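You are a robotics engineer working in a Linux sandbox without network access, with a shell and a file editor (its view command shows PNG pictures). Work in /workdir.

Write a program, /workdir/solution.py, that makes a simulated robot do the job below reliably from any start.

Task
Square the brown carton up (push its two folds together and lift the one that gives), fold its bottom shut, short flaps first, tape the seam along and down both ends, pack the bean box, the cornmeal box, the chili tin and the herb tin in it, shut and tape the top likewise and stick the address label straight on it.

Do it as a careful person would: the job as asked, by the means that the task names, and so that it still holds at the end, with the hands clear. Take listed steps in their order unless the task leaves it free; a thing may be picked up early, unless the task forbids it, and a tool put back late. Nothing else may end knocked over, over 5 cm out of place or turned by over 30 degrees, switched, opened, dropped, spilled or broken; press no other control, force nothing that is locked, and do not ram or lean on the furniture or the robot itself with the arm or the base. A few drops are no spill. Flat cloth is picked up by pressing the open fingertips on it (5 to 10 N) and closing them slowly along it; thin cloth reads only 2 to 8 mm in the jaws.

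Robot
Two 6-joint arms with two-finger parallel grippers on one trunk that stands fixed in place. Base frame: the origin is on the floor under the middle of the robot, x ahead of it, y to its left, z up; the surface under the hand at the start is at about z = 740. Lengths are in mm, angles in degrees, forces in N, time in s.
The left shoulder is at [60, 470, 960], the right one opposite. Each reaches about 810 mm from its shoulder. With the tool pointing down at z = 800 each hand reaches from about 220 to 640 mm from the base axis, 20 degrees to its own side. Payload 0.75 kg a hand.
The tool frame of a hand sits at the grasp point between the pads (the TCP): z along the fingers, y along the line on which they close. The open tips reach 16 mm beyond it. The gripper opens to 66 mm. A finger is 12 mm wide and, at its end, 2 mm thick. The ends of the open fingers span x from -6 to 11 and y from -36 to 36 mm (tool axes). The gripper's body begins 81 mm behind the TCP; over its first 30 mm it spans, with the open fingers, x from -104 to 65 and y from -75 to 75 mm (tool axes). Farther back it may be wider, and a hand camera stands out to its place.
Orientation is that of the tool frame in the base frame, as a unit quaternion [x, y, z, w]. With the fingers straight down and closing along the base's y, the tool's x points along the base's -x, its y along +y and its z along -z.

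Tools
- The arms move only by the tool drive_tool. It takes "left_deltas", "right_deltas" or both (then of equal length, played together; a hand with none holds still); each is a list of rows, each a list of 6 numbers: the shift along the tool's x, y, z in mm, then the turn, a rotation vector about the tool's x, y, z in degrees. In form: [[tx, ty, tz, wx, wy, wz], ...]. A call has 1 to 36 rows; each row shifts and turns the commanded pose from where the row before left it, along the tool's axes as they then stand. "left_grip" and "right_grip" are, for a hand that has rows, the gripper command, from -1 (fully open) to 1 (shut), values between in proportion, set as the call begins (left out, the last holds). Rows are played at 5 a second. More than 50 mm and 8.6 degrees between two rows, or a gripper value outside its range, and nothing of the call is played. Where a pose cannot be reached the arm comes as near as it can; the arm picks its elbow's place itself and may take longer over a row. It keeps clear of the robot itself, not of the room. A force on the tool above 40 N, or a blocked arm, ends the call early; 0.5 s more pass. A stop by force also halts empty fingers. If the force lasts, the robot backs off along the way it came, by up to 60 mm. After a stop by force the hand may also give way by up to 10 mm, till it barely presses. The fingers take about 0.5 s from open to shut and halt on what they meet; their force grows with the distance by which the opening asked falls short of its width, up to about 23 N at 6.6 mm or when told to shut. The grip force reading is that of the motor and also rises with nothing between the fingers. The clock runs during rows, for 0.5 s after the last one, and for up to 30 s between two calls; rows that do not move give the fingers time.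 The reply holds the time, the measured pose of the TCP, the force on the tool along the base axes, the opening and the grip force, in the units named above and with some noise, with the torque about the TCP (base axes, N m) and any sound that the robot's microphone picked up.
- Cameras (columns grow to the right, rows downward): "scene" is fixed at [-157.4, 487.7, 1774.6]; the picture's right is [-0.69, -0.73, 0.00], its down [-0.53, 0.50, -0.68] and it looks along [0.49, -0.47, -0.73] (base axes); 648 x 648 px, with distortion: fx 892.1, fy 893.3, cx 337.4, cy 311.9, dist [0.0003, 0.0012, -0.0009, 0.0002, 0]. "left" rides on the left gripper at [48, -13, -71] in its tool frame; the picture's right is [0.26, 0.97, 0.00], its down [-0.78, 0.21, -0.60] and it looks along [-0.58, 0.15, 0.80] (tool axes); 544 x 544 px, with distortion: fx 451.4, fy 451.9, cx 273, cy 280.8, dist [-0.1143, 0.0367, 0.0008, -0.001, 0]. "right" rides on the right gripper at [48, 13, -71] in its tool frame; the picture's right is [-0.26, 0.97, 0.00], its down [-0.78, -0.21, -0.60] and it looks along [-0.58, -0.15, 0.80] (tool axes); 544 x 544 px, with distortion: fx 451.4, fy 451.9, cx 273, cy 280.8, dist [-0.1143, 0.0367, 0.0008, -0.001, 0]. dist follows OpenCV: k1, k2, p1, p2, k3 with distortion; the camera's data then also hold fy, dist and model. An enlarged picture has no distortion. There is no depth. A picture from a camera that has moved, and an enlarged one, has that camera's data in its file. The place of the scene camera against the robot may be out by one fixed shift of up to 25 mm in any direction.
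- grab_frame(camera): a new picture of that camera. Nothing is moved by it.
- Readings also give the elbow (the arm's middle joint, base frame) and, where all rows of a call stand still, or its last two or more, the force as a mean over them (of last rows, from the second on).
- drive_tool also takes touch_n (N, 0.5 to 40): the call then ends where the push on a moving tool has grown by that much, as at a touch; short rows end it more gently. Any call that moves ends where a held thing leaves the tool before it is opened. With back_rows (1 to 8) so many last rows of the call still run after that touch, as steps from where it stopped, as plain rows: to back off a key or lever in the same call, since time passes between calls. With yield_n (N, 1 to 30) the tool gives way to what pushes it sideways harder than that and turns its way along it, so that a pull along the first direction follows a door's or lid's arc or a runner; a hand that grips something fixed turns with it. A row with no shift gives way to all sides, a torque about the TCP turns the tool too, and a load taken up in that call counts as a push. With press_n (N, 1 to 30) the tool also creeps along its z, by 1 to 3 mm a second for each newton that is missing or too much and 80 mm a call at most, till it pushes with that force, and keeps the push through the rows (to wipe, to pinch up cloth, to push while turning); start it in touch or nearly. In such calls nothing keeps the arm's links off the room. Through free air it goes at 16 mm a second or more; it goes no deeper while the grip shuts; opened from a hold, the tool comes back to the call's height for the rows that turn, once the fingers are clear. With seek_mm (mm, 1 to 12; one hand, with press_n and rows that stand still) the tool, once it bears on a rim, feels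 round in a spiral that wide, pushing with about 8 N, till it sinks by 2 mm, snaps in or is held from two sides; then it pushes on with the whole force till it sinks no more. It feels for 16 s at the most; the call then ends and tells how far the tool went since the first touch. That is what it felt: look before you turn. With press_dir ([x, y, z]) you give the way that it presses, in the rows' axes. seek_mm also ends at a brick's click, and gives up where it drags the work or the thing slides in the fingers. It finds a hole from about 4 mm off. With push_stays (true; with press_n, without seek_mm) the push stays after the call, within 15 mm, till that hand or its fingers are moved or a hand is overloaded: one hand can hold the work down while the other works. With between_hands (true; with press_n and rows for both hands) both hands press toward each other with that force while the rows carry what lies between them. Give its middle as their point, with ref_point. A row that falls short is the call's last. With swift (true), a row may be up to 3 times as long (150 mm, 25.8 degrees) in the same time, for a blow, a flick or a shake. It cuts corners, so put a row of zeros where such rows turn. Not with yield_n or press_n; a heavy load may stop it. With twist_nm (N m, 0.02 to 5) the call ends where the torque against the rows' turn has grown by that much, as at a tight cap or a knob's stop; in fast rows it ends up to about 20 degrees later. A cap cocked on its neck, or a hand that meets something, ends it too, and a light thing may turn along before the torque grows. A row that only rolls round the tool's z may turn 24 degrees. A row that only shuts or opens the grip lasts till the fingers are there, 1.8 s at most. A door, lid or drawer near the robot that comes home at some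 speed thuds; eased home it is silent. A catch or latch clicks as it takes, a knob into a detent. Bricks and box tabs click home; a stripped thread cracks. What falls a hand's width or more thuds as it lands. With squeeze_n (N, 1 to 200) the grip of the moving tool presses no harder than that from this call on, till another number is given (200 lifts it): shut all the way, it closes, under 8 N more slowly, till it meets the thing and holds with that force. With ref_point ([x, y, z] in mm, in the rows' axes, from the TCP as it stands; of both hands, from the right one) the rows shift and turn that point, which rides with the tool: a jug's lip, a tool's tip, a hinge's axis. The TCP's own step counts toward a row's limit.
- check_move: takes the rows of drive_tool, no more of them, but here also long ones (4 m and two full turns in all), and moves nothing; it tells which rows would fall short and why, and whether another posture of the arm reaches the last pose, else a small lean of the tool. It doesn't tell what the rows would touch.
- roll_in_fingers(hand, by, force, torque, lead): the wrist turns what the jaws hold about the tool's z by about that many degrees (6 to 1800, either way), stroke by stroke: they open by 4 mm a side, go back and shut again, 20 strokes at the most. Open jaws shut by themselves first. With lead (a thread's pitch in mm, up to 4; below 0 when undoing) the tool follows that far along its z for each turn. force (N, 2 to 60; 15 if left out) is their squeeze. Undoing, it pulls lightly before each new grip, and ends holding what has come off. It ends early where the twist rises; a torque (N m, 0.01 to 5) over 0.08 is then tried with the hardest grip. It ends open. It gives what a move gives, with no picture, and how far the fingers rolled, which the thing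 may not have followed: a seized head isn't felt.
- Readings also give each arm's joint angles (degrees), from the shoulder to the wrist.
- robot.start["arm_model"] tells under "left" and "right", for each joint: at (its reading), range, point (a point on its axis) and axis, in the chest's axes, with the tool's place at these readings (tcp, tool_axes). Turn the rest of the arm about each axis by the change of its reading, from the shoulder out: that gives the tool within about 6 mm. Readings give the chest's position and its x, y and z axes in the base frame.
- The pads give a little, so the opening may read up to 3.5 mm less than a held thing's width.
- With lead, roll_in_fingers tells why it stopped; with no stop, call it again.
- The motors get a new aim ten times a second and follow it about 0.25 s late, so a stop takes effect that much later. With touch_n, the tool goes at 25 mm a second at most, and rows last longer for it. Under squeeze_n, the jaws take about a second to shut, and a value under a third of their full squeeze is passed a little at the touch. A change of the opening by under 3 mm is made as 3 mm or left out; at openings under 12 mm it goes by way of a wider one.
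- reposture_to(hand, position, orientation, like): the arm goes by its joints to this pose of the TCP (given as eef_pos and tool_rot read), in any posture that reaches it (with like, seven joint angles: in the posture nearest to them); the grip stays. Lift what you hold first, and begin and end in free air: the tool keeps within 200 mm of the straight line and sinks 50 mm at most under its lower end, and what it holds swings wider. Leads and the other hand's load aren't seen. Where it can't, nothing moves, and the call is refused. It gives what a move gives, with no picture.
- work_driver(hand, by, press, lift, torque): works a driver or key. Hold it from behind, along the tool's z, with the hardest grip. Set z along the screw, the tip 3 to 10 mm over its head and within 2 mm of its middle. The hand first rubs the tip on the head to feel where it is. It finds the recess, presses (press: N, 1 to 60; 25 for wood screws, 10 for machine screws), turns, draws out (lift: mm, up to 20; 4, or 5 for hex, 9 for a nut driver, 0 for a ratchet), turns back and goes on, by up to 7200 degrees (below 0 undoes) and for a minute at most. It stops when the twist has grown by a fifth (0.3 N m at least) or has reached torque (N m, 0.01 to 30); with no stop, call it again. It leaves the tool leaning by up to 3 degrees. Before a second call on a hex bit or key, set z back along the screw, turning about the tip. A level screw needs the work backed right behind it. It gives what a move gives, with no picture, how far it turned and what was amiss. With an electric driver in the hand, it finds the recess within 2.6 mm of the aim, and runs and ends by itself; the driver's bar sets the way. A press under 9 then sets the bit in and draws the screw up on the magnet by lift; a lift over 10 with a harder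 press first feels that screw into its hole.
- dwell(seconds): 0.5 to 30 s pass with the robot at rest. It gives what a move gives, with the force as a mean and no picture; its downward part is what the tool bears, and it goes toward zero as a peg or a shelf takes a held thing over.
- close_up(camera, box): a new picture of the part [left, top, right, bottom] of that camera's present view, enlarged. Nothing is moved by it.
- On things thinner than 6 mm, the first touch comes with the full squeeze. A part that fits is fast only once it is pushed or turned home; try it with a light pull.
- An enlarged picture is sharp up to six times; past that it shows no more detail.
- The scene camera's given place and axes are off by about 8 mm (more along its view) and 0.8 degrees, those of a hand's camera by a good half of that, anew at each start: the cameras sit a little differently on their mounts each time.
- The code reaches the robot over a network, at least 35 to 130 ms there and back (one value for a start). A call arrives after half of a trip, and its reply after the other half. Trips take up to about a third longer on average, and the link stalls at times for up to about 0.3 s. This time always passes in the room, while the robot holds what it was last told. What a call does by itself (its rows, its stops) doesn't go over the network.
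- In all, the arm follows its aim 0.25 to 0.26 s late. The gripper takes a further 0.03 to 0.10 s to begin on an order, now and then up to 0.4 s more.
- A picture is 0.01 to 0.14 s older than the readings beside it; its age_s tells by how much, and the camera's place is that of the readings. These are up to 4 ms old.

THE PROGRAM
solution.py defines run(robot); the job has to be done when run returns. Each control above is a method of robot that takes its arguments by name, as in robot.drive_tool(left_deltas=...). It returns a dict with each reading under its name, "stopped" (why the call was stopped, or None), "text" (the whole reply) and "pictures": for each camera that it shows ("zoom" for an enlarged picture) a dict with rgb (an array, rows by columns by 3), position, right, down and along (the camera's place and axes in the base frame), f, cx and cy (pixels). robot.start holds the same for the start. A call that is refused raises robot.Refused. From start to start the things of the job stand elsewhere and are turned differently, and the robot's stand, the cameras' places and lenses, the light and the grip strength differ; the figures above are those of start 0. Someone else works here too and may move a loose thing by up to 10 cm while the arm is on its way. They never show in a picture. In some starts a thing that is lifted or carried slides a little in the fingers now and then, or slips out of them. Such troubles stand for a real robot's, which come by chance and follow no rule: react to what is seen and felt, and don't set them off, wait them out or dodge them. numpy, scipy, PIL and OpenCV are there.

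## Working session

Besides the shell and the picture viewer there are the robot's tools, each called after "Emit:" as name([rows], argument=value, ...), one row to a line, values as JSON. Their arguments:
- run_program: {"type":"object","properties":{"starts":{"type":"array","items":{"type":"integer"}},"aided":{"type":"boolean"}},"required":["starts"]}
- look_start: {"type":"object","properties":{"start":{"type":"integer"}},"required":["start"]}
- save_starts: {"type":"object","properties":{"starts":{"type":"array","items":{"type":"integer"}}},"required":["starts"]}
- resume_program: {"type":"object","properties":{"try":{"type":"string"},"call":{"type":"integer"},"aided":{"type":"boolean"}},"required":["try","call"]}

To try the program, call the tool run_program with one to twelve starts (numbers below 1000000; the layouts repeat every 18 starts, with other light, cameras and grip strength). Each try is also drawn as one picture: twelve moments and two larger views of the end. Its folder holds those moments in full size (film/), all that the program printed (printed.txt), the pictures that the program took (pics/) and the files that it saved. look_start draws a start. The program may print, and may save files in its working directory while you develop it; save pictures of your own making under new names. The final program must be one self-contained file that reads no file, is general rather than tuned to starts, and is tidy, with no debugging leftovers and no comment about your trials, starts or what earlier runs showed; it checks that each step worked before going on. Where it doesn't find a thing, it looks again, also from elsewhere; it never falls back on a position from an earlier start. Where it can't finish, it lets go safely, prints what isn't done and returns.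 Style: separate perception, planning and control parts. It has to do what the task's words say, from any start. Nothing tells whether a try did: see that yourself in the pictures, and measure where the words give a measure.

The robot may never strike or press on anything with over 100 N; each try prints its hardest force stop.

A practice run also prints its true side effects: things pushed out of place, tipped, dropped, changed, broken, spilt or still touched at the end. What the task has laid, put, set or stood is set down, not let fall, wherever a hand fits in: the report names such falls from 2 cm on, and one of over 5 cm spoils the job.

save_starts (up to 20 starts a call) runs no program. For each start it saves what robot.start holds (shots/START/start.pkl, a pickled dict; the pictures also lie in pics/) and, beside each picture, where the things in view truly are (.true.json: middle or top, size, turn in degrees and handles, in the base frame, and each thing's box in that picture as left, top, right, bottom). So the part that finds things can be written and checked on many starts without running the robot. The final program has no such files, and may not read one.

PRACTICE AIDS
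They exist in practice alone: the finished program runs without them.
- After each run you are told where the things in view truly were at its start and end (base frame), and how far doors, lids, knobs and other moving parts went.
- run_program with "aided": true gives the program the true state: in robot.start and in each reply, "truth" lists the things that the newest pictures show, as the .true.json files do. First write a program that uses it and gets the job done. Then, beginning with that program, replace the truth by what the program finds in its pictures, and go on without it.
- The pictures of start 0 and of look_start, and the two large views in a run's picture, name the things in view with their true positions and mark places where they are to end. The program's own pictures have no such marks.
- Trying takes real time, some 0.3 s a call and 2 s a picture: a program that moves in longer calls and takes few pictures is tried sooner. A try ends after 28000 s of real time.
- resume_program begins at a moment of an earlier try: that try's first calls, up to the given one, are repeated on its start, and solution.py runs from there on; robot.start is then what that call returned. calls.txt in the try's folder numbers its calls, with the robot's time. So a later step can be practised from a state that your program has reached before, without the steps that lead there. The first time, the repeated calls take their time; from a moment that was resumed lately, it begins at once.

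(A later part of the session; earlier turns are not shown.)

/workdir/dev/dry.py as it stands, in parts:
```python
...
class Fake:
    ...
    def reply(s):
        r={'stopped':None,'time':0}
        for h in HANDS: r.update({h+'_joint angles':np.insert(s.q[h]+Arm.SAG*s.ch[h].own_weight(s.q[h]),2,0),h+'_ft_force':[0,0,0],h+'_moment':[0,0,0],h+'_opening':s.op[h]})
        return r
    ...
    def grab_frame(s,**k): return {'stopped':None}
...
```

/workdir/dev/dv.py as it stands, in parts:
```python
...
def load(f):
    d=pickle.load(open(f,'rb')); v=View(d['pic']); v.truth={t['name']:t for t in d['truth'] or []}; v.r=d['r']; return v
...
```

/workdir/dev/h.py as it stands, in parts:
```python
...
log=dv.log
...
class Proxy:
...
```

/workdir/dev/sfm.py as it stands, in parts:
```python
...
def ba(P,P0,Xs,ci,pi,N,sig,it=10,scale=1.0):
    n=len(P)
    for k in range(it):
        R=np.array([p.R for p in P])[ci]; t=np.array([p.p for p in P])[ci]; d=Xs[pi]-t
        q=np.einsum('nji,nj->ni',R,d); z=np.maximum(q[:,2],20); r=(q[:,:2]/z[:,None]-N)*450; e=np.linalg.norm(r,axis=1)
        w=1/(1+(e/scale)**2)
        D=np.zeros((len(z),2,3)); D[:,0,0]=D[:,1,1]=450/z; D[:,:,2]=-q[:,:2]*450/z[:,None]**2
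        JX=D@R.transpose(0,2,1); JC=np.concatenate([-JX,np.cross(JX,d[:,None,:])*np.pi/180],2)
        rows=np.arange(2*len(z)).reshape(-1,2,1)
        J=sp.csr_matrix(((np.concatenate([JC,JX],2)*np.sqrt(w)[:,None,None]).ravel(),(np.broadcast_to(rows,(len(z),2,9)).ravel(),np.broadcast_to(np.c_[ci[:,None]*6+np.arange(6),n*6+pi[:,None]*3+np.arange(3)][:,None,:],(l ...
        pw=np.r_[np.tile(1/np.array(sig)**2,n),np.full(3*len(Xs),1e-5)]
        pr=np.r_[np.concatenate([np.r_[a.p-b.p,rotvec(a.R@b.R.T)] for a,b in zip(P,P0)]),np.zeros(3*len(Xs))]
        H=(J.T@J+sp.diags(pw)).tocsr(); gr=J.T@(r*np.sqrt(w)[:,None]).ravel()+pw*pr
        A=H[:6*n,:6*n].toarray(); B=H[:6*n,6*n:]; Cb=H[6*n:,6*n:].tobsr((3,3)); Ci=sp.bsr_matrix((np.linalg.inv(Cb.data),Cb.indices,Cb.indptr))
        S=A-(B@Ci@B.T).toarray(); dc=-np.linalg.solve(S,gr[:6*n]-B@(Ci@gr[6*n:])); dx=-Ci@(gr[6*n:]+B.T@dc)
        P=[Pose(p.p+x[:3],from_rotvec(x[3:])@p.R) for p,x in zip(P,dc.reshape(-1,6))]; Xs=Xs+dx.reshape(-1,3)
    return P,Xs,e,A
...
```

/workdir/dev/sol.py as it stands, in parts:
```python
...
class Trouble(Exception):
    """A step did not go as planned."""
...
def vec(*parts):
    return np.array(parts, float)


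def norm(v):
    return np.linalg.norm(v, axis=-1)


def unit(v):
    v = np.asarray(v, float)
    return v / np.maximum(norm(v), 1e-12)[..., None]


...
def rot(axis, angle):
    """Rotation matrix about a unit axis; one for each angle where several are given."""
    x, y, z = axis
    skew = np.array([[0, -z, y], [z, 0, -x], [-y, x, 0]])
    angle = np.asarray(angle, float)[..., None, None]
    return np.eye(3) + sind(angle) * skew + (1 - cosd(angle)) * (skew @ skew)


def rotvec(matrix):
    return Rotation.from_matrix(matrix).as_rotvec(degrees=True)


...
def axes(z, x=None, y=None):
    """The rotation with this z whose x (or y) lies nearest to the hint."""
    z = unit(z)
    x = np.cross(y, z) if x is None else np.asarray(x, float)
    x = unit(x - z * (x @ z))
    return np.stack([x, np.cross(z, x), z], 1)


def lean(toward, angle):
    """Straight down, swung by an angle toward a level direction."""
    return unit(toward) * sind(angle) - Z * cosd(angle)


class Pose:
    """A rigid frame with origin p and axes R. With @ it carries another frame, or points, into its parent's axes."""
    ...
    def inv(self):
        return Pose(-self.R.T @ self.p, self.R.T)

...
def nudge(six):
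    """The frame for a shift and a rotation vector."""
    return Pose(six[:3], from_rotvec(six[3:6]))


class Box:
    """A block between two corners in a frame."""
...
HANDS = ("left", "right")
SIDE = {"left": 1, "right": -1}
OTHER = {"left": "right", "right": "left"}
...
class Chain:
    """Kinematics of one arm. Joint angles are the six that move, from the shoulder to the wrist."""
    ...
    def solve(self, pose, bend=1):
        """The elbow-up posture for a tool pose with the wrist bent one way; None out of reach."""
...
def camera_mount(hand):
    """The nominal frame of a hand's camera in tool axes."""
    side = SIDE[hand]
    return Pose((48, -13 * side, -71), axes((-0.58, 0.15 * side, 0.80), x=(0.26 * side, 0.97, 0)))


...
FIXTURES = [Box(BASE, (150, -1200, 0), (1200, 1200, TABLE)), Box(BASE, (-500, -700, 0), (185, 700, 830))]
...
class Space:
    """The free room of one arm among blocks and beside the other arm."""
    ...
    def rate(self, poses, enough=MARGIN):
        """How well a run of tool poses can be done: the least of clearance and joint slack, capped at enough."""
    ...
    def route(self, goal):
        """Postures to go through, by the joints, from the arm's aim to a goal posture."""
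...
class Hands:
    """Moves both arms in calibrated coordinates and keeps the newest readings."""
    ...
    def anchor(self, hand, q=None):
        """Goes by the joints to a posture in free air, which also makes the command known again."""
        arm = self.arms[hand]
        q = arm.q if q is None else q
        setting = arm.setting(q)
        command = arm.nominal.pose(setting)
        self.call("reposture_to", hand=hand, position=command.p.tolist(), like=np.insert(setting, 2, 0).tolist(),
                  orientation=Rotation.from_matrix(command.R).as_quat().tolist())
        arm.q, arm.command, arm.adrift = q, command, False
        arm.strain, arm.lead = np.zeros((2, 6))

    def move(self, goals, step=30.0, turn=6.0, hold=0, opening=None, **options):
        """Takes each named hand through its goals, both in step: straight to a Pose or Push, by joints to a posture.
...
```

```bash
cd /workdir && cat > parts/40_views.py <<'E'
# ======================================================================================================================
# Perception: pictures, and the calibration of arms and cameras from them
# ======================================================================================================================

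class View:
    """A hand camera's picture, freed of distortion, with the posture that it was taken in."""

    def __init__(self, picture, hand, joints, opening):
        self.hand, self.joints, self.opening = hand, joints, opening
        self.focal = vec(picture["f"], picture.get("fy", picture["f"]))
        self.centre = vec(picture["cx"], picture["cy"])
        matrix = np.array([[self.focal[0], 0, self.centre[0]], [0, self.focal[1], self.centre[1]], [0, 0, 1]])
        self.rgb = cv2.undistort(np.ascontiguousarray(picture["rgb"]), matrix, vec(*picture.get("dist", [0] * 5)))
        self.size = len(self.rgb)
        self.pose = Pose(picture["position"], axes(picture["along"], x=picture["right"]))
        self.on_tool = Chain(hand).pose(joints).inv() @ self.pose
        self.open = np.ones(self.rgb.shape[:2], np.uint8)
        for side in (-1, 1):
            finger = [(x, side * (opening / 2 + y), z) for xs, ys, z in
                      (((-8, 13), (-2, 5), 19), ((-29, 29), (-2, 24), -42), ((-22, 22), (-2, 26), -60))
                      for x in xs for y in ys]
            self.fill(self.open, self.pose @ (self.on_tool.inv() @ finger), 0)

    def camera(self, chain, offsets, mount):
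        return chain.pose(self.joints + offsets) @ self.on_tool @ mount

    def project(self, points):
        local = (np.asarray(points) - self.pose.p) @ self.pose.R
        return local[..., :2] / np.maximum(local[..., 2:], 5) * self.focal + self.centre

    def rays(self, pixels):
        flat = (np.asarray(pixels, float) - self.centre) / self.focal
        return unit(np.concatenate([flat, np.ones_like(flat[..., :1])], -1) @ self.pose.R.T)

    def at_height(self, pixels, z):
        rays = self.rays(pixels)
        return self.pose.p + rays * (z - self.pose.p[2]) / np.minimum(rays[..., 2:], -1e-3)

    def fill(self, image, points, value=1):
        """Paints the convex hull of points into an image of any scale."""
        scale = len(image) / self.size
        pixels = np.clip((self.project(points) + 0.5) * scale - 0.5, -3000, 3000)
        cv2.fillConvexPoly(image, cv2.convexHull(np.round(pixels * 8).astype(np.int32)), value, shift=3)

    def sample(self, image, pixels):
        """An image's values at pixels; 0 outside it."""
        return ndimage.map_coordinates(image, [pixels[..., 1], pixels[..., 0]], order=1, output=float)

    def sees(self, points):
        return self.sample(self.open, self.project(points)) > 0.99


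def feature_tracks(views):
    """Marks seen in three views or more: arrays of view number, mark number and place on the unit image plane."""
    sift, places, looks = cv2.SIFT_create(1200, contrastThreshold=0.02, enable_precise_upscale=True), [], []
    for view in views:
        keys, found = sift.detectAndCompute(cv2.cvtColor(view.rgb, cv2.COLOR_RGB2GRAY), view.open)
        found = np.ones((0, 128), np.float32) if found is None else found
        places.append((np.reshape([key.pt for key in keys], (-1, 2)) - view.centre) / view.focal)
        looks.append(np.sqrt(found / found.sum(1, keepdims=True)))
    pairs = []
    for a, b in itertools.combinations([n for n in range(len(views)) if len(places[n]) > 20], 2):
        likeness = looks[a] @ looks[b].T
        i, j = np.arange(len(likeness)), likeness.argmax(1)
        best, mutual = likeness[i, j], likeness.argmax(0)[j] == i
        likeness[i, j] = 0
        rays = [unit(np.c_[places[n][k], np.ones(len(k))] @ views[n].pose.R.T) for n, k in ((a, i), (b, j))]
        plane = unit(np.cross(views[b].pose.p - views[a].pose.p, rays[0]))
        keep = mutual & (1 - best < 0.65 * (1 - likeness.max(1))) & (np.abs(np.sum(plane * rays[1], 1)) < 0.2)
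        i, j = i[keep], j[keep]
        if len(i) >= 12:
            inliers = cv2.findEssentialMat(places[a][i], places[b][j], np.eye(3), cv2.USAC_MAGSAC, 0.999, 0.003)[1]
            if inliers is not None and inliers.sum() >= 12:
                pairs.append((a, b, i[inliers[:, 0] > 0], j[inliers[:, 0] > 0]))
    track_of = {}
    for a, b, first, second in sorted(pairs, key=lambda pair: -len(pair[2])):
        for i, j in zip(first, second):
            one, two = track_of.setdefault((a, i), {a: i}), track_of.setdefault((b, j), {b: j})
            if not one.keys() & two.keys():
                one.update(two)
                track_of.update({member: one for member in two.items()})
    tracks = {id(track): track for track in track_of.values() if len(track) >= 3}.values()
    rows = np.reshape([(n, mark, *places[n][k]) for mark, track in enumerate(tracks) for n, k in track.items()], (-1, 4))
    return rows[:, 0].astype(int), rows[:, 1].astype(int), rows[:, 2:]


def summed(groups, values, count):
    total = np.zeros((count,) + values.shape[1:])
    np.add.at(total, groups, values)
    return total


def meeting_points(origins, rays, groups):
    """For each group of rays the point nearest to them all."""
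    across = np.eye(3) - rays[:, :, None] * rays[:, None]
    count = groups.max() + 1
    return np.linalg.solve(summed(groups, across, count) + 1e-9 * np.eye(3),
                           summed(groups, across @ origins[..., None], count))[..., 0]


def calibrate(views):
    """Bundle adjustment for each arm's six joint offsets and the six errors of its camera's mount.

    Gives these by hand, the marks that were placed well, and how many of them each view shows.
    """
    seen_in, marks, places = feature_tracks(views)
    if len(marks) < 300:
        raise Trouble("too few marks are in view to calibrate the arms")
    shared, count, total = 12 * len(HANDS), len(views), marks.max() + 1
    spread = np.r_[np.tile([1, 1, 1, 2, 2, 2, 5, 5, 6, 0.5, 0.5, 0.5], len(HANDS)), np.tile([0.5] * 3 + [0.08] * 3, count)]
    state, points = np.zeros(len(spread)), None
    owned = [np.r_[12 * HANDS.index(view.hand) + np.arange(12), shared + 6 * n + np.arange(6)]
             for n, view in enumerate(views)]

    def camera(view, x):
        return view.camera(Chain(view.hand), x[:6], nudge(x[6:12])) @ nudge(x[12:])

    for stage, scale in enumerate(np.repeat([30, 15, 8, 4, 2, 1], 3)):
        poses = [camera(view, state[own]) for view, own in zip(views, owned)]
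        if stage % 3 == 0:
            effect = np.zeros((count, 6, len(state)))
            for n, (view, own, pose) in enumerate(zip(views, owned, poses)):
                for k, change in zip(own, np.eye(18) * 0.01):
                    moved = camera(view, state[own] + change)
                    effect[n, :, k] = np.r_[moved.p - pose.p, np.radians(rotvec(moved.R @ pose.R.T))] / 0.01
            effect = effect.reshape(6 * count, -1)
        turns, origins = np.array([pose.R for pose in poses])[seen_in], np.array([pose.p for pose in poses])[seen_in]
        if stage in (0, 3, 6):
            points = meeting_points(origins, unit(np.einsum("nij,nj->ni", turns, np.c_[places, np.ones(len(places))])), marks)
        reach = points[marks] - origins
        local = np.einsum("nji,nj->ni", turns, reach)
        depth = np.maximum(local[:, 2:], 50)
        miss = (local[:, :2] / depth - places) * views[0].focal
        root = (1 + (norm(miss) / scale) ** 2)[:, None, None] ** -0.5
        lens = np.concatenate([np.tile(np.eye(2), (len(depth), 1, 1)), -(local[:, :2] / depth)[..., None]], 2)
        by_point = root * (lens * (views[0].focal / depth)[..., None]) @ turns.transpose(0, 2, 1)
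        by_camera = np.concatenate([-by_point, np.cross(by_point, reach[:, None])], 2)
        rows = np.arange(len(marks) + 1)
        cameras = sparse.bsr_matrix((by_camera, seen_in, rows), shape=(2 * len(marks), 6 * count))
        structure = sparse.bsr_matrix((by_point, marks, rows), shape=(2 * len(marks), 3 * total))
        blocks = np.linalg.inv(summed(marks, by_point.transpose(0, 2, 1) @ by_point, total) + 1e-4 * np.eye(3))
        inverse = sparse.bsr_matrix((blocks, np.arange(total), np.arange(total + 1)))
        cross, weighted = cameras.T @ structure, (root[..., 0] * miss).ravel()
        reduced = (cameras.T @ cameras - cross @ inverse @ cross.T).toarray()
        slope = cameras.T @ weighted - cross @ (inverse @ (structure.T @ weighted))
        step = -np.linalg.solve(effect.T @ reduced @ effect + np.diag(spread ** -2), effect.T @ slope + state / spread ** 2)
        points = points - (inverse @ (structure.T @ weighted + cross.T @ (effect @ step))).reshape(-1, 3)
        state += step
    good = norm(miss) < 1.5
    found = {hand: (state[12 * n:12 * n + 6], nudge(state[12 * n + 6:12 * n + 12])) for n, hand in enumerate(HANDS)}
    return found, points[np.bincount(marks[good], minlength=total) >= 3], np.bincount(seen_in[good], minlength=count)
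E
cat > dev/exp.py <<'E'
from h import *
FROM=('067_start11',0)
UNKNOWN=[Box(O,(150,-1200,0),(1200,1200,835)),FIXTURES[1],Box(Pose((570,0,740),rot(Y,12)),(0,-900,0),(300,900,340))]
PARK=vec(-10,-20,120,0,60,0)
S={'left':[(-6, 32, 86, 66, 98, 57), (45, 45, 30, 27, 69, 43), (21, 38, 63, 47, 76, 130), (31, -26, 157, 131, 28, 24), (28, 40, 31, 4, 116, -94), (93, 36, 74, -66, 94, -107), (74, 50, 55, -91, 48, -119), (91, -2, 123, -70, 53, -147), (78, 62, 38, -75, 84, -18), (54, 24, 105, 165, 15, -103)],
'right':[(27, 47, 65, 67, 76, 55), (39, 46, 30, 28, 103, 19), (75, 54, 48, -52, 101, 59), (76, 7, 148, -91, 80, 23), (66, 58, 43, -76, 107, -62), (74, 15, 128, -100, 54, -158), (87, 48, 47, -57, 79, -160), (-30, 10, 127, 66, 63, -116), (-17, 19, 125, 79, 72, -83), (17, -25, 136, 86, 20, 47)]}
OVER={'left':[(330,230),(480,130),(340,40),(480,-40)],'right':[(400,-130),(400,-330),(400,-520)]}
def run(robot):
    P=Proxy(robot); P.quiet=True; H=Hands(P); P.hands=H
    def go(h,q): H.move({h:Space(H.arms[h],UNKNOWN,H.arms[OTHER[h]]).route(q)},step=40,turn=7.5)
    for h in HANDS: H.anchor(h)
    go('right',PARK)
    for h in HANDS:
        a=H.arms[h]; sp=Space(a,UNKNOWN,H.arms[OTHER[h]]); Q=[]
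        for x,y in OVER[h]:
            c=[Pose(vec(x,y,750)-lean(rot(Z,az)@X,t)*380,axes(lean(rot(Z,az)@X,t),y=rot(Z,r)@X)@rot(X,-12))@camera_mount(h).inv() for t in(0,12,24) for az in(-SIDE[h]*45,) for r in range(0,360,30)]
            T=next(T for T in c if sp.rate([T])>20); Q.append(a.chain.solve(T))
        log(h,np.array(Q).round())
        for q in Q+S[h]: go(h,vec(*q)); P.grab_frame(camera=h)
        go(h,PARK)
    log(H.reply['time'])
E
./build; cat > /tmp/r.py <<'E'
import pickle
s=pickle.load(open('/workdir/shots/11/start.pkl','rb')); pickle.dump((0,{k:v for k,v in s.items() if k!='pictures'}),open('/workdir/runs/067_start11/replies.pkl','wb'))
E
./py /tmp/r.py; time ./py dev/dry.py 10
```

```text
dry ok
left [[ 33.  16.  75.  14. 110.  20.]
 [ 28.  42.  31.  26. 106.  81.]
 [ 46.  40.  36.  25. 109.  69.]
 [ 42.  41.  37.  25.  86.  86.]]
right [[ 56.  35.  45. -24. 110. -85.]
 [ 18.  21.  68.   8. 115.   5.]
 [ -6.  16.  75.  -3. 114. -22.]]
0

real	0m1.097s
user	0m1.215s
sys	0m0.072s
```

```bash
cd /workdir && ls && ls parts dev && wc -l parts/*
```

```text
build
dev
last
parts
pics
py
runs
shots
solution.py
start0
dev:
__pycache__
cal0.py
cal1.py
cal2.py
cal3.py
design.py
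dry.py
dv.py
exp.py
fitk.py
geo.py
h.py
kin.py
lay.py
mont.py
plot.py
sag.py
sag2.py
sfm.py
sol.py
steps.py
x0.py

parts:
00_head.py
10_geometry.py
20_arm.py
30_things.py
40_views.py
50_routes.py
60_control.py
   17 parts/00_head.py
  135 parts/10_geometry.py
   97 parts/20_arm.py
   70 parts/30_things.py
  151 parts/40_views.py
   75 parts/50_routes.py
  188 parts/60_control.py
  733 total
```

```bash
cd /workdir && cat parts/00_head.py parts/10_geometry.py parts/20_arm.py parts/30_things.py
```

```text
"""Squares a carton up, tapes its bottom, packs it, tapes its top and labels it.

The file has five parts: geometry, models (of the arms and of the things), perception, planning and control; the
job that uses them comes last. Lengths are in mm, angles in degrees and forces in N, all in the base frame.
"""
import itertools
from collections import namedtuple

import cv2
import numpy as np
from scipy import ndimage, sparse
from scipy.sparse.csgraph import dijkstra
from scipy.spatial.transform import Rotation


class Trouble(Exception):
    """A step did not go as planned."""
# ======================================================================================================================
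# Geometry
# ======================================================================================================================

X, Y, Z = np.eye(3)


def vec(*parts):
    return np.array(parts, float)


def norm(v):
    return np.linalg.norm(v, axis=-1)


def unit(v):
    v = np.asarray(v, float)
    return v / np.maximum(norm(v), 1e-12)[..., None]


def sind(angle):
    return np.sin(np.radians(angle))


def cosd(angle):
    return np.cos(np.radians(angle))


def heading(v):
    return np.degrees(np.arctan2(v[1], v[0]))


def wrap(angle, period=360.0):
    return (angle + period / 2) % period - period / 2


def rot(axis, angle):
    """Rotation matrix about a unit axis; one for each angle where several are given."""
    x, y, z = axis
    skew = np.array([[0, -z, y], [z, 0, -x], [-y, x, 0]])
    angle = np.asarray(angle, float)[..., None, None]
    return np.eye(3) + sind(angle) * skew + (1 - cosd(angle)) * (skew @ skew)


def rotvec(matrix):
    return Rotation.from_matrix(matrix).as_rotvec(degrees=True)


def from_rotvec(v):
    return rot(unit(v), norm(v))


def axes(z, x=None, y=None):
    """The rotation with this z whose x (or y) lies nearest to the hint."""
    z = unit(z)
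    x = np.cross(y, z) if x is None else np.asarray(x, float)
    x = unit(x - z * (x @ z))
    return np.stack([x, np.cross(z, x), z], 1)


def lean(toward, angle):
    """Straight down, swung by an angle toward a level direction."""
    return unit(toward) * sind(angle) - Z * cosd(angle)


class Pose:
    """A rigid frame with origin p and axes R. With @ it carries another frame, or points, into its parent's axes."""

    def __init__(self, p=(0, 0, 0), R=None):
        self.p = np.array(p, float)
        self.R = np.eye(3) if R is None else np.array(R, float)

    def __matmul__(self, other):
        if isinstance(other, Pose):
            return Pose(self.p + self.R @ other.p, self.R @ other.R)
        return np.asarray(other, float) @ self.R.T + self.p

    x = property(lambda self: self.R[:, 0])
    y = property(lambda self: self.R[:, 1])
    z = property(lambda self: self.R[:, 2])
    yaw = property(lambda self: heading(self.x))

    def inv(self):
        return Pose(-self.R.T @ self.p, self.R.T)

    def moved(self, shift):
        return Pose(self.p + shift, self.R)

    def ahead(self, distance):
        return self.moved(self.z * distance)

    def turned(self, axis, angle, about=None):
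        about = self.p if about is None else about
        turn = rot(axis, angle)
        return Pose(about + turn @ (self.p - about), turn @ self.R)

    def blend(self, other, share):
        return Pose(self.p + share * (other.p - self.p), self.R @ from_rotvec(share * rotvec(self.R.T @ other.R)))

    def gap(self, other):
        """The distance and the angle to another frame."""
        cosine = (np.sum(self.R * other.R) - 1) / 2
        return norm(other.p - self.p), np.degrees(np.arccos(np.clip(cosine, -1, 1)))


def level(x, y, z, yaw=0.0):
    return Pose((x, y, z), rot(Z, yaw))


def nudge(six):
    """The frame for a shift and a rotation vector."""
    return Pose(six[:3], from_rotvec(six[3:6]))


class Box:
    """A block between two corners in a frame."""

    def __init__(self, frame, low, high):
        self.pose = frame @ Pose((vec(*low) + high) / 2)
        self.half = np.abs(vec(*high) - low) / 2

    def distance(self, points):
        """How far points lie outside; negative inside."""
        beyond = np.abs((points - self.pose.p) @ self.pose.R) - self.half
        return norm(np.maximum(beyond, 0)) + np.minimum(beyond.max(-1), 0)

    def corners(self):
        return self.pose @ (np.array(list(itertools.product((-1, 1), repeat=3))) * self.half)

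    def balls(self, size=18):
        """Rows of centre and radius that fill the block."""
        radius = min(size, max(self.half.min(), 6))
        spans = [np.linspace(-s, s, int(np.ceil(s / radius)) + 1) for s in np.maximum(self.half - radius, 0)]
        centres = self.pose @ np.array(list(itertools.product(*spans)))
        return np.c_[centres, np.full(len(centres), 1.15 * radius)]
# ======================================================================================================================
# Models: the arms
# ======================================================================================================================

HANDS = ("left", "right")
SIDE = {"left": 1, "right": -1}
OTHER = {"left": "right", "right": "left"}
JOINT_RANGE = np.array([[-175, 175], [-104, 70], [2, 178], [-175, 175], [-105, 126], [-175, 175]], float)
FULL_OPENING = 66.0
FINGERTIP = vec(2.5, 0, 16)
FINGER_SLOPE = 0.293


class Chain:
    """Kinematics of one arm. Joint angles are the six that move, from the shoulder to the wrist."""

    UPPER, FORE, TOOL, CRANK = 305.9, 300.0, 200.0, 11.3

    def __init__(self, hand):
        self.sense = -SIDE[hand]
        self.shoulder = vec(60, 470 * SIDE[hand], 960)

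    def links(self, q):
        """Elbow, wrist, tool point, tool axes and joint axes, for one posture or an array of them."""
        q = np.moveaxis(np.asarray(q, float), -1, 0)
        base = rot(Z, self.sense * q[0])
        fore = base @ rot(Y, q[1] + q[2] - 90)
        bent = fore @ rot(X, self.sense * q[3]) @ rot(Y, q[4])
        tool = bent @ rot(X, self.sense * q[5]) @ rot(Y, 90)
        elbow = self.shoulder + (base @ rot(Y, q[1] + self.CRANK))[..., 2] * self.UPPER
        wrist = elbow + fore[..., 0] * self.FORE
        spins = [self.sense * base[..., 2], base[..., 1], base[..., 1],
                 self.sense * fore[..., 0], bent[..., 1], self.sense * bent[..., 0]]
        return elbow, wrist, wrist + tool[..., 2] * self.TOOL, tool, spins

    def pose(self, q):
        return Pose(*self.links(q)[2:4])

    def solve(self, pose, bend=1):
        """The elbow-up posture for a tool pose with the wrist bent one way; None out of reach."""
        span = pose.p - pose.z * self.TOOL - self.shoulder
        length = norm(span)
        if not 60 < length < self.UPPER + self.FORE - 1:
            return None
        slant = np.degrees(np.arccos(span[2] / length))
        upper, fore = (np.degrees(np.arccos((a * a + length ** 2 - b * b) / (2 * a * length)))
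                       for a, b in ((self.UPPER, self.FORE), (self.FORE, self.UPPER)))
        m = (rot(Z, heading(span)) @ rot(Y, slant + fore - 90)).T @ pose.R @ rot(Y, -90)
        wrist = np.degrees([self.sense * np.arctan2(bend * m[1, 0], -bend * m[2, 0]),
                            bend * np.arccos(np.clip(m[0, 0], -1, 1)),
                            self.sense * np.arctan2(bend * m[0, 1], bend * m[0, 2])])
        return vec(self.sense * heading(span), slant - upper - self.CRANK, upper + fore + self.CRANK, *wrist)

    def torques(self, q, force, point):
        """Joint torques (N m) of a force on the hand."""
        elbow, wrist, _, _, spins = self.links(q)
        pivots = np.array([self.shoulder, self.shoulder, elbow, wrist, wrist, wrist])
        return np.sum(np.cross(point - pivots, force) * spins, 1) / 1000

    def own_weight(self, q):
        """Joint torques (N m) of the arm's own weight."""
        elbow, wrist, point, tool, _ = self.links(q)
        masses = ((7.8, self.shoulder + 0.68 * (elbow - self.shoulder), 2), (7.2, elbow + 0.7 * (wrist - elbow), 3),
                  (7.4, point + tool @ vec(-10, 0, -115), 6))
        return sum(self.torques(q, -weight * Z, at) * (np.arange(6) < joints) for weight, at, joints in masses)

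    def balls(self, q, tool_balls):
        """Centres (postures, balls, 3) and radii of balls that cover the arm and what rides on the tool."""
        elbow, wrist, point, tool, _ = self.links(np.atleast_2d(q))
        centres = [self.shoulder + share * (elbow - self.shoulder) for share in (0.55, 0.8, 1.0)]
        centres += [elbow + share * (wrist - elbow) for share in np.linspace(0.15, 1, 7)]
        riding = point[:, None] + tool_balls[:, :3] @ tool.transpose(0, 2, 1)
        return np.concatenate([np.stack(centres, 1), riding], 1), np.r_[[48] * 3, [40] * 7, tool_balls[:, 3]]


def slack(q):
    """Degrees to the nearest joint limit, or to the straight wrist where the arm loses a freedom."""
    if q is None:
        return -np.inf
    return min((q - JOINT_RANGE[:, 0]).min(), (JOINT_RANGE[:, 1] - q).min(), abs(q[4]) - 6, q[2] - 20)


def gripper_balls(hand, opening):
    """Rows of centre and radius, in tool axes, that cover the gripper."""
    finger = [(2.5 + side * x, y, z, radius) for side in (-1, 1) for x, y, z, radius in
              ((3, 2, 12, 4), (5, 3, 3, 6), (7, 5, -9, 8), (10, 8, -24, 10), (13, 11, -42, 13), (8, 10, -61, 13))]
    balls = [(x, side * (y + opening / 2), z, radius) for x, y, z, radius in finger for side in (-1, 1)]
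    balls += [(0, y, -81, 17) for y in np.linspace(-60, 60, 7)]
    balls += [(48, -13 * SIDE[hand], -80, 19), (30, -8 * SIDE[hand], -92, 18), (-82, 0, -117, 28), (-48, 0, -125, 20),
              (-5, 0, -112, 33), (-5, 0, -148, 35)]
    return np.array(balls, float)


def camera_mount(hand):
    """The nominal frame of a hand's camera in tool axes."""
    side = SIDE[hand]
    return Pose((48, -13 * side, -71), axes((-0.58, 0.15 * side, 0.80), x=(0.26 * side, 0.97, 0)))
# ======================================================================================================================
# Models: the things
# ======================================================================================================================

TABLE = 740.0
BASE = Pose()
FIXTURES = [Box(BASE, (150, -1200, 0), (1200, 1200, TABLE)), Box(BASE, (-500, -700, 0), (185, 700, 830))]

FAR, LEFT, NEAR, RIGHT = range(4)
CARD, HALF_LENGTH, HALF_WIDTH, WALL, FLAP = 3.5, 110.0, 75.0, 101.0, 75.5
TAPE_CELLS = 17


class Carton:
    """The carton as panels. Its frame sits amid the rim that is worked on, z out of that end and x along the seam.

    corner is the angle between the walls (90 when square); upper and lower are the flaps' angles at that end and at
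    the other one, 0 in line with their walls and 90 shut.
    """

    def __init__(self, pose, corner=90.0, upper=(0, 0, 0, 0), lower=(0, 0, 0, 0)):
        self.pose, self.corner, self.upper, self.lower = pose, corner, vec(*upper), vec(*lower)

    @classmethod
    def lying(cls, spot, corner):
        """On a long wall, whose middle and long edge the level frame spot gives, its bottom flaps toward -x."""
        middle = vec(-WALL / 2, -HALF_WIDTH * cosd(corner), CARD + HALF_WIDTH * sind(corner))
        return cls(spot @ Pose(middle, axes(-X, x=Y)), corner)

    @classmethod
    def standing(cls, spot, corner, upper, upright):
        """On its shut bottom, or else on its top flaps, over the level frame spot."""
        height = WALL + (CARD / 2 if upright else FLAP)
        return cls(spot @ Pose(Z * height), corner, upper, [90 * upright] * 4)

    def wall(self, side):
        """The frame amid a wall's upper hinge: y along it, x outward. Also the wall's half length and its inset."""
        across = vec(cosd(self.corner), sind(self.corner), 0)
        out, middle, half, inset = ((np.cross(across, Z), X * HALF_LENGTH, HALF_WIDTH, CARD) if side in (FAR, NEAR)
                                    else (Y, across * HALF_WIDTH, HALF_LENGTH, 0))
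        sign = 1 if side in (FAR, LEFT) else -1
        return self.pose @ Pose(sign * (middle + out * CARD / 2) - Z * inset, axes(Z, x=sign * out)), half, inset

    def hinge(self, side):
        return self.wall(side)[0]

    def flap(self, side, angle=None):
        frame, half, inset = self.wall(side)
        turn = Pose(R=rot(Y, -(self.upper[side] if angle is None else angle)))
        half -= 3 if inset else 1
        return Box(frame @ turn, (-CARD / 2, -half, 0), (CARD / 2, half, FLAP))

    def body(self):
        """The walls, and the lower flaps with them."""
        panels = []
        for side in range(4):
            frame, half, inset = self.wall(side)
            depth = WALL - 2 * inset
            panels.append(Box(frame, (-CARD / 2, -half, -depth), (CARD / 2, half, 0)))
            half -= 3 if inset else 1
            panels.append(Box(frame @ Pose(-Z * depth, rot(Y, self.lower[side])), (-CARD / 2, -half, -FLAP),
                              (CARD / 2, half, 0)))
        return panels

    def blocks(self, without=()):
        return self.body() + [self.flap(side) for side in range(4) if side not in without]

    def with_flaps(self, angles):
        """The same carton with the upper flaps of a dict at other angles."""
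        return Carton(self.pose, self.corner, [angles.get(side, self.upper[side]) for side in range(4)], self.lower)
```

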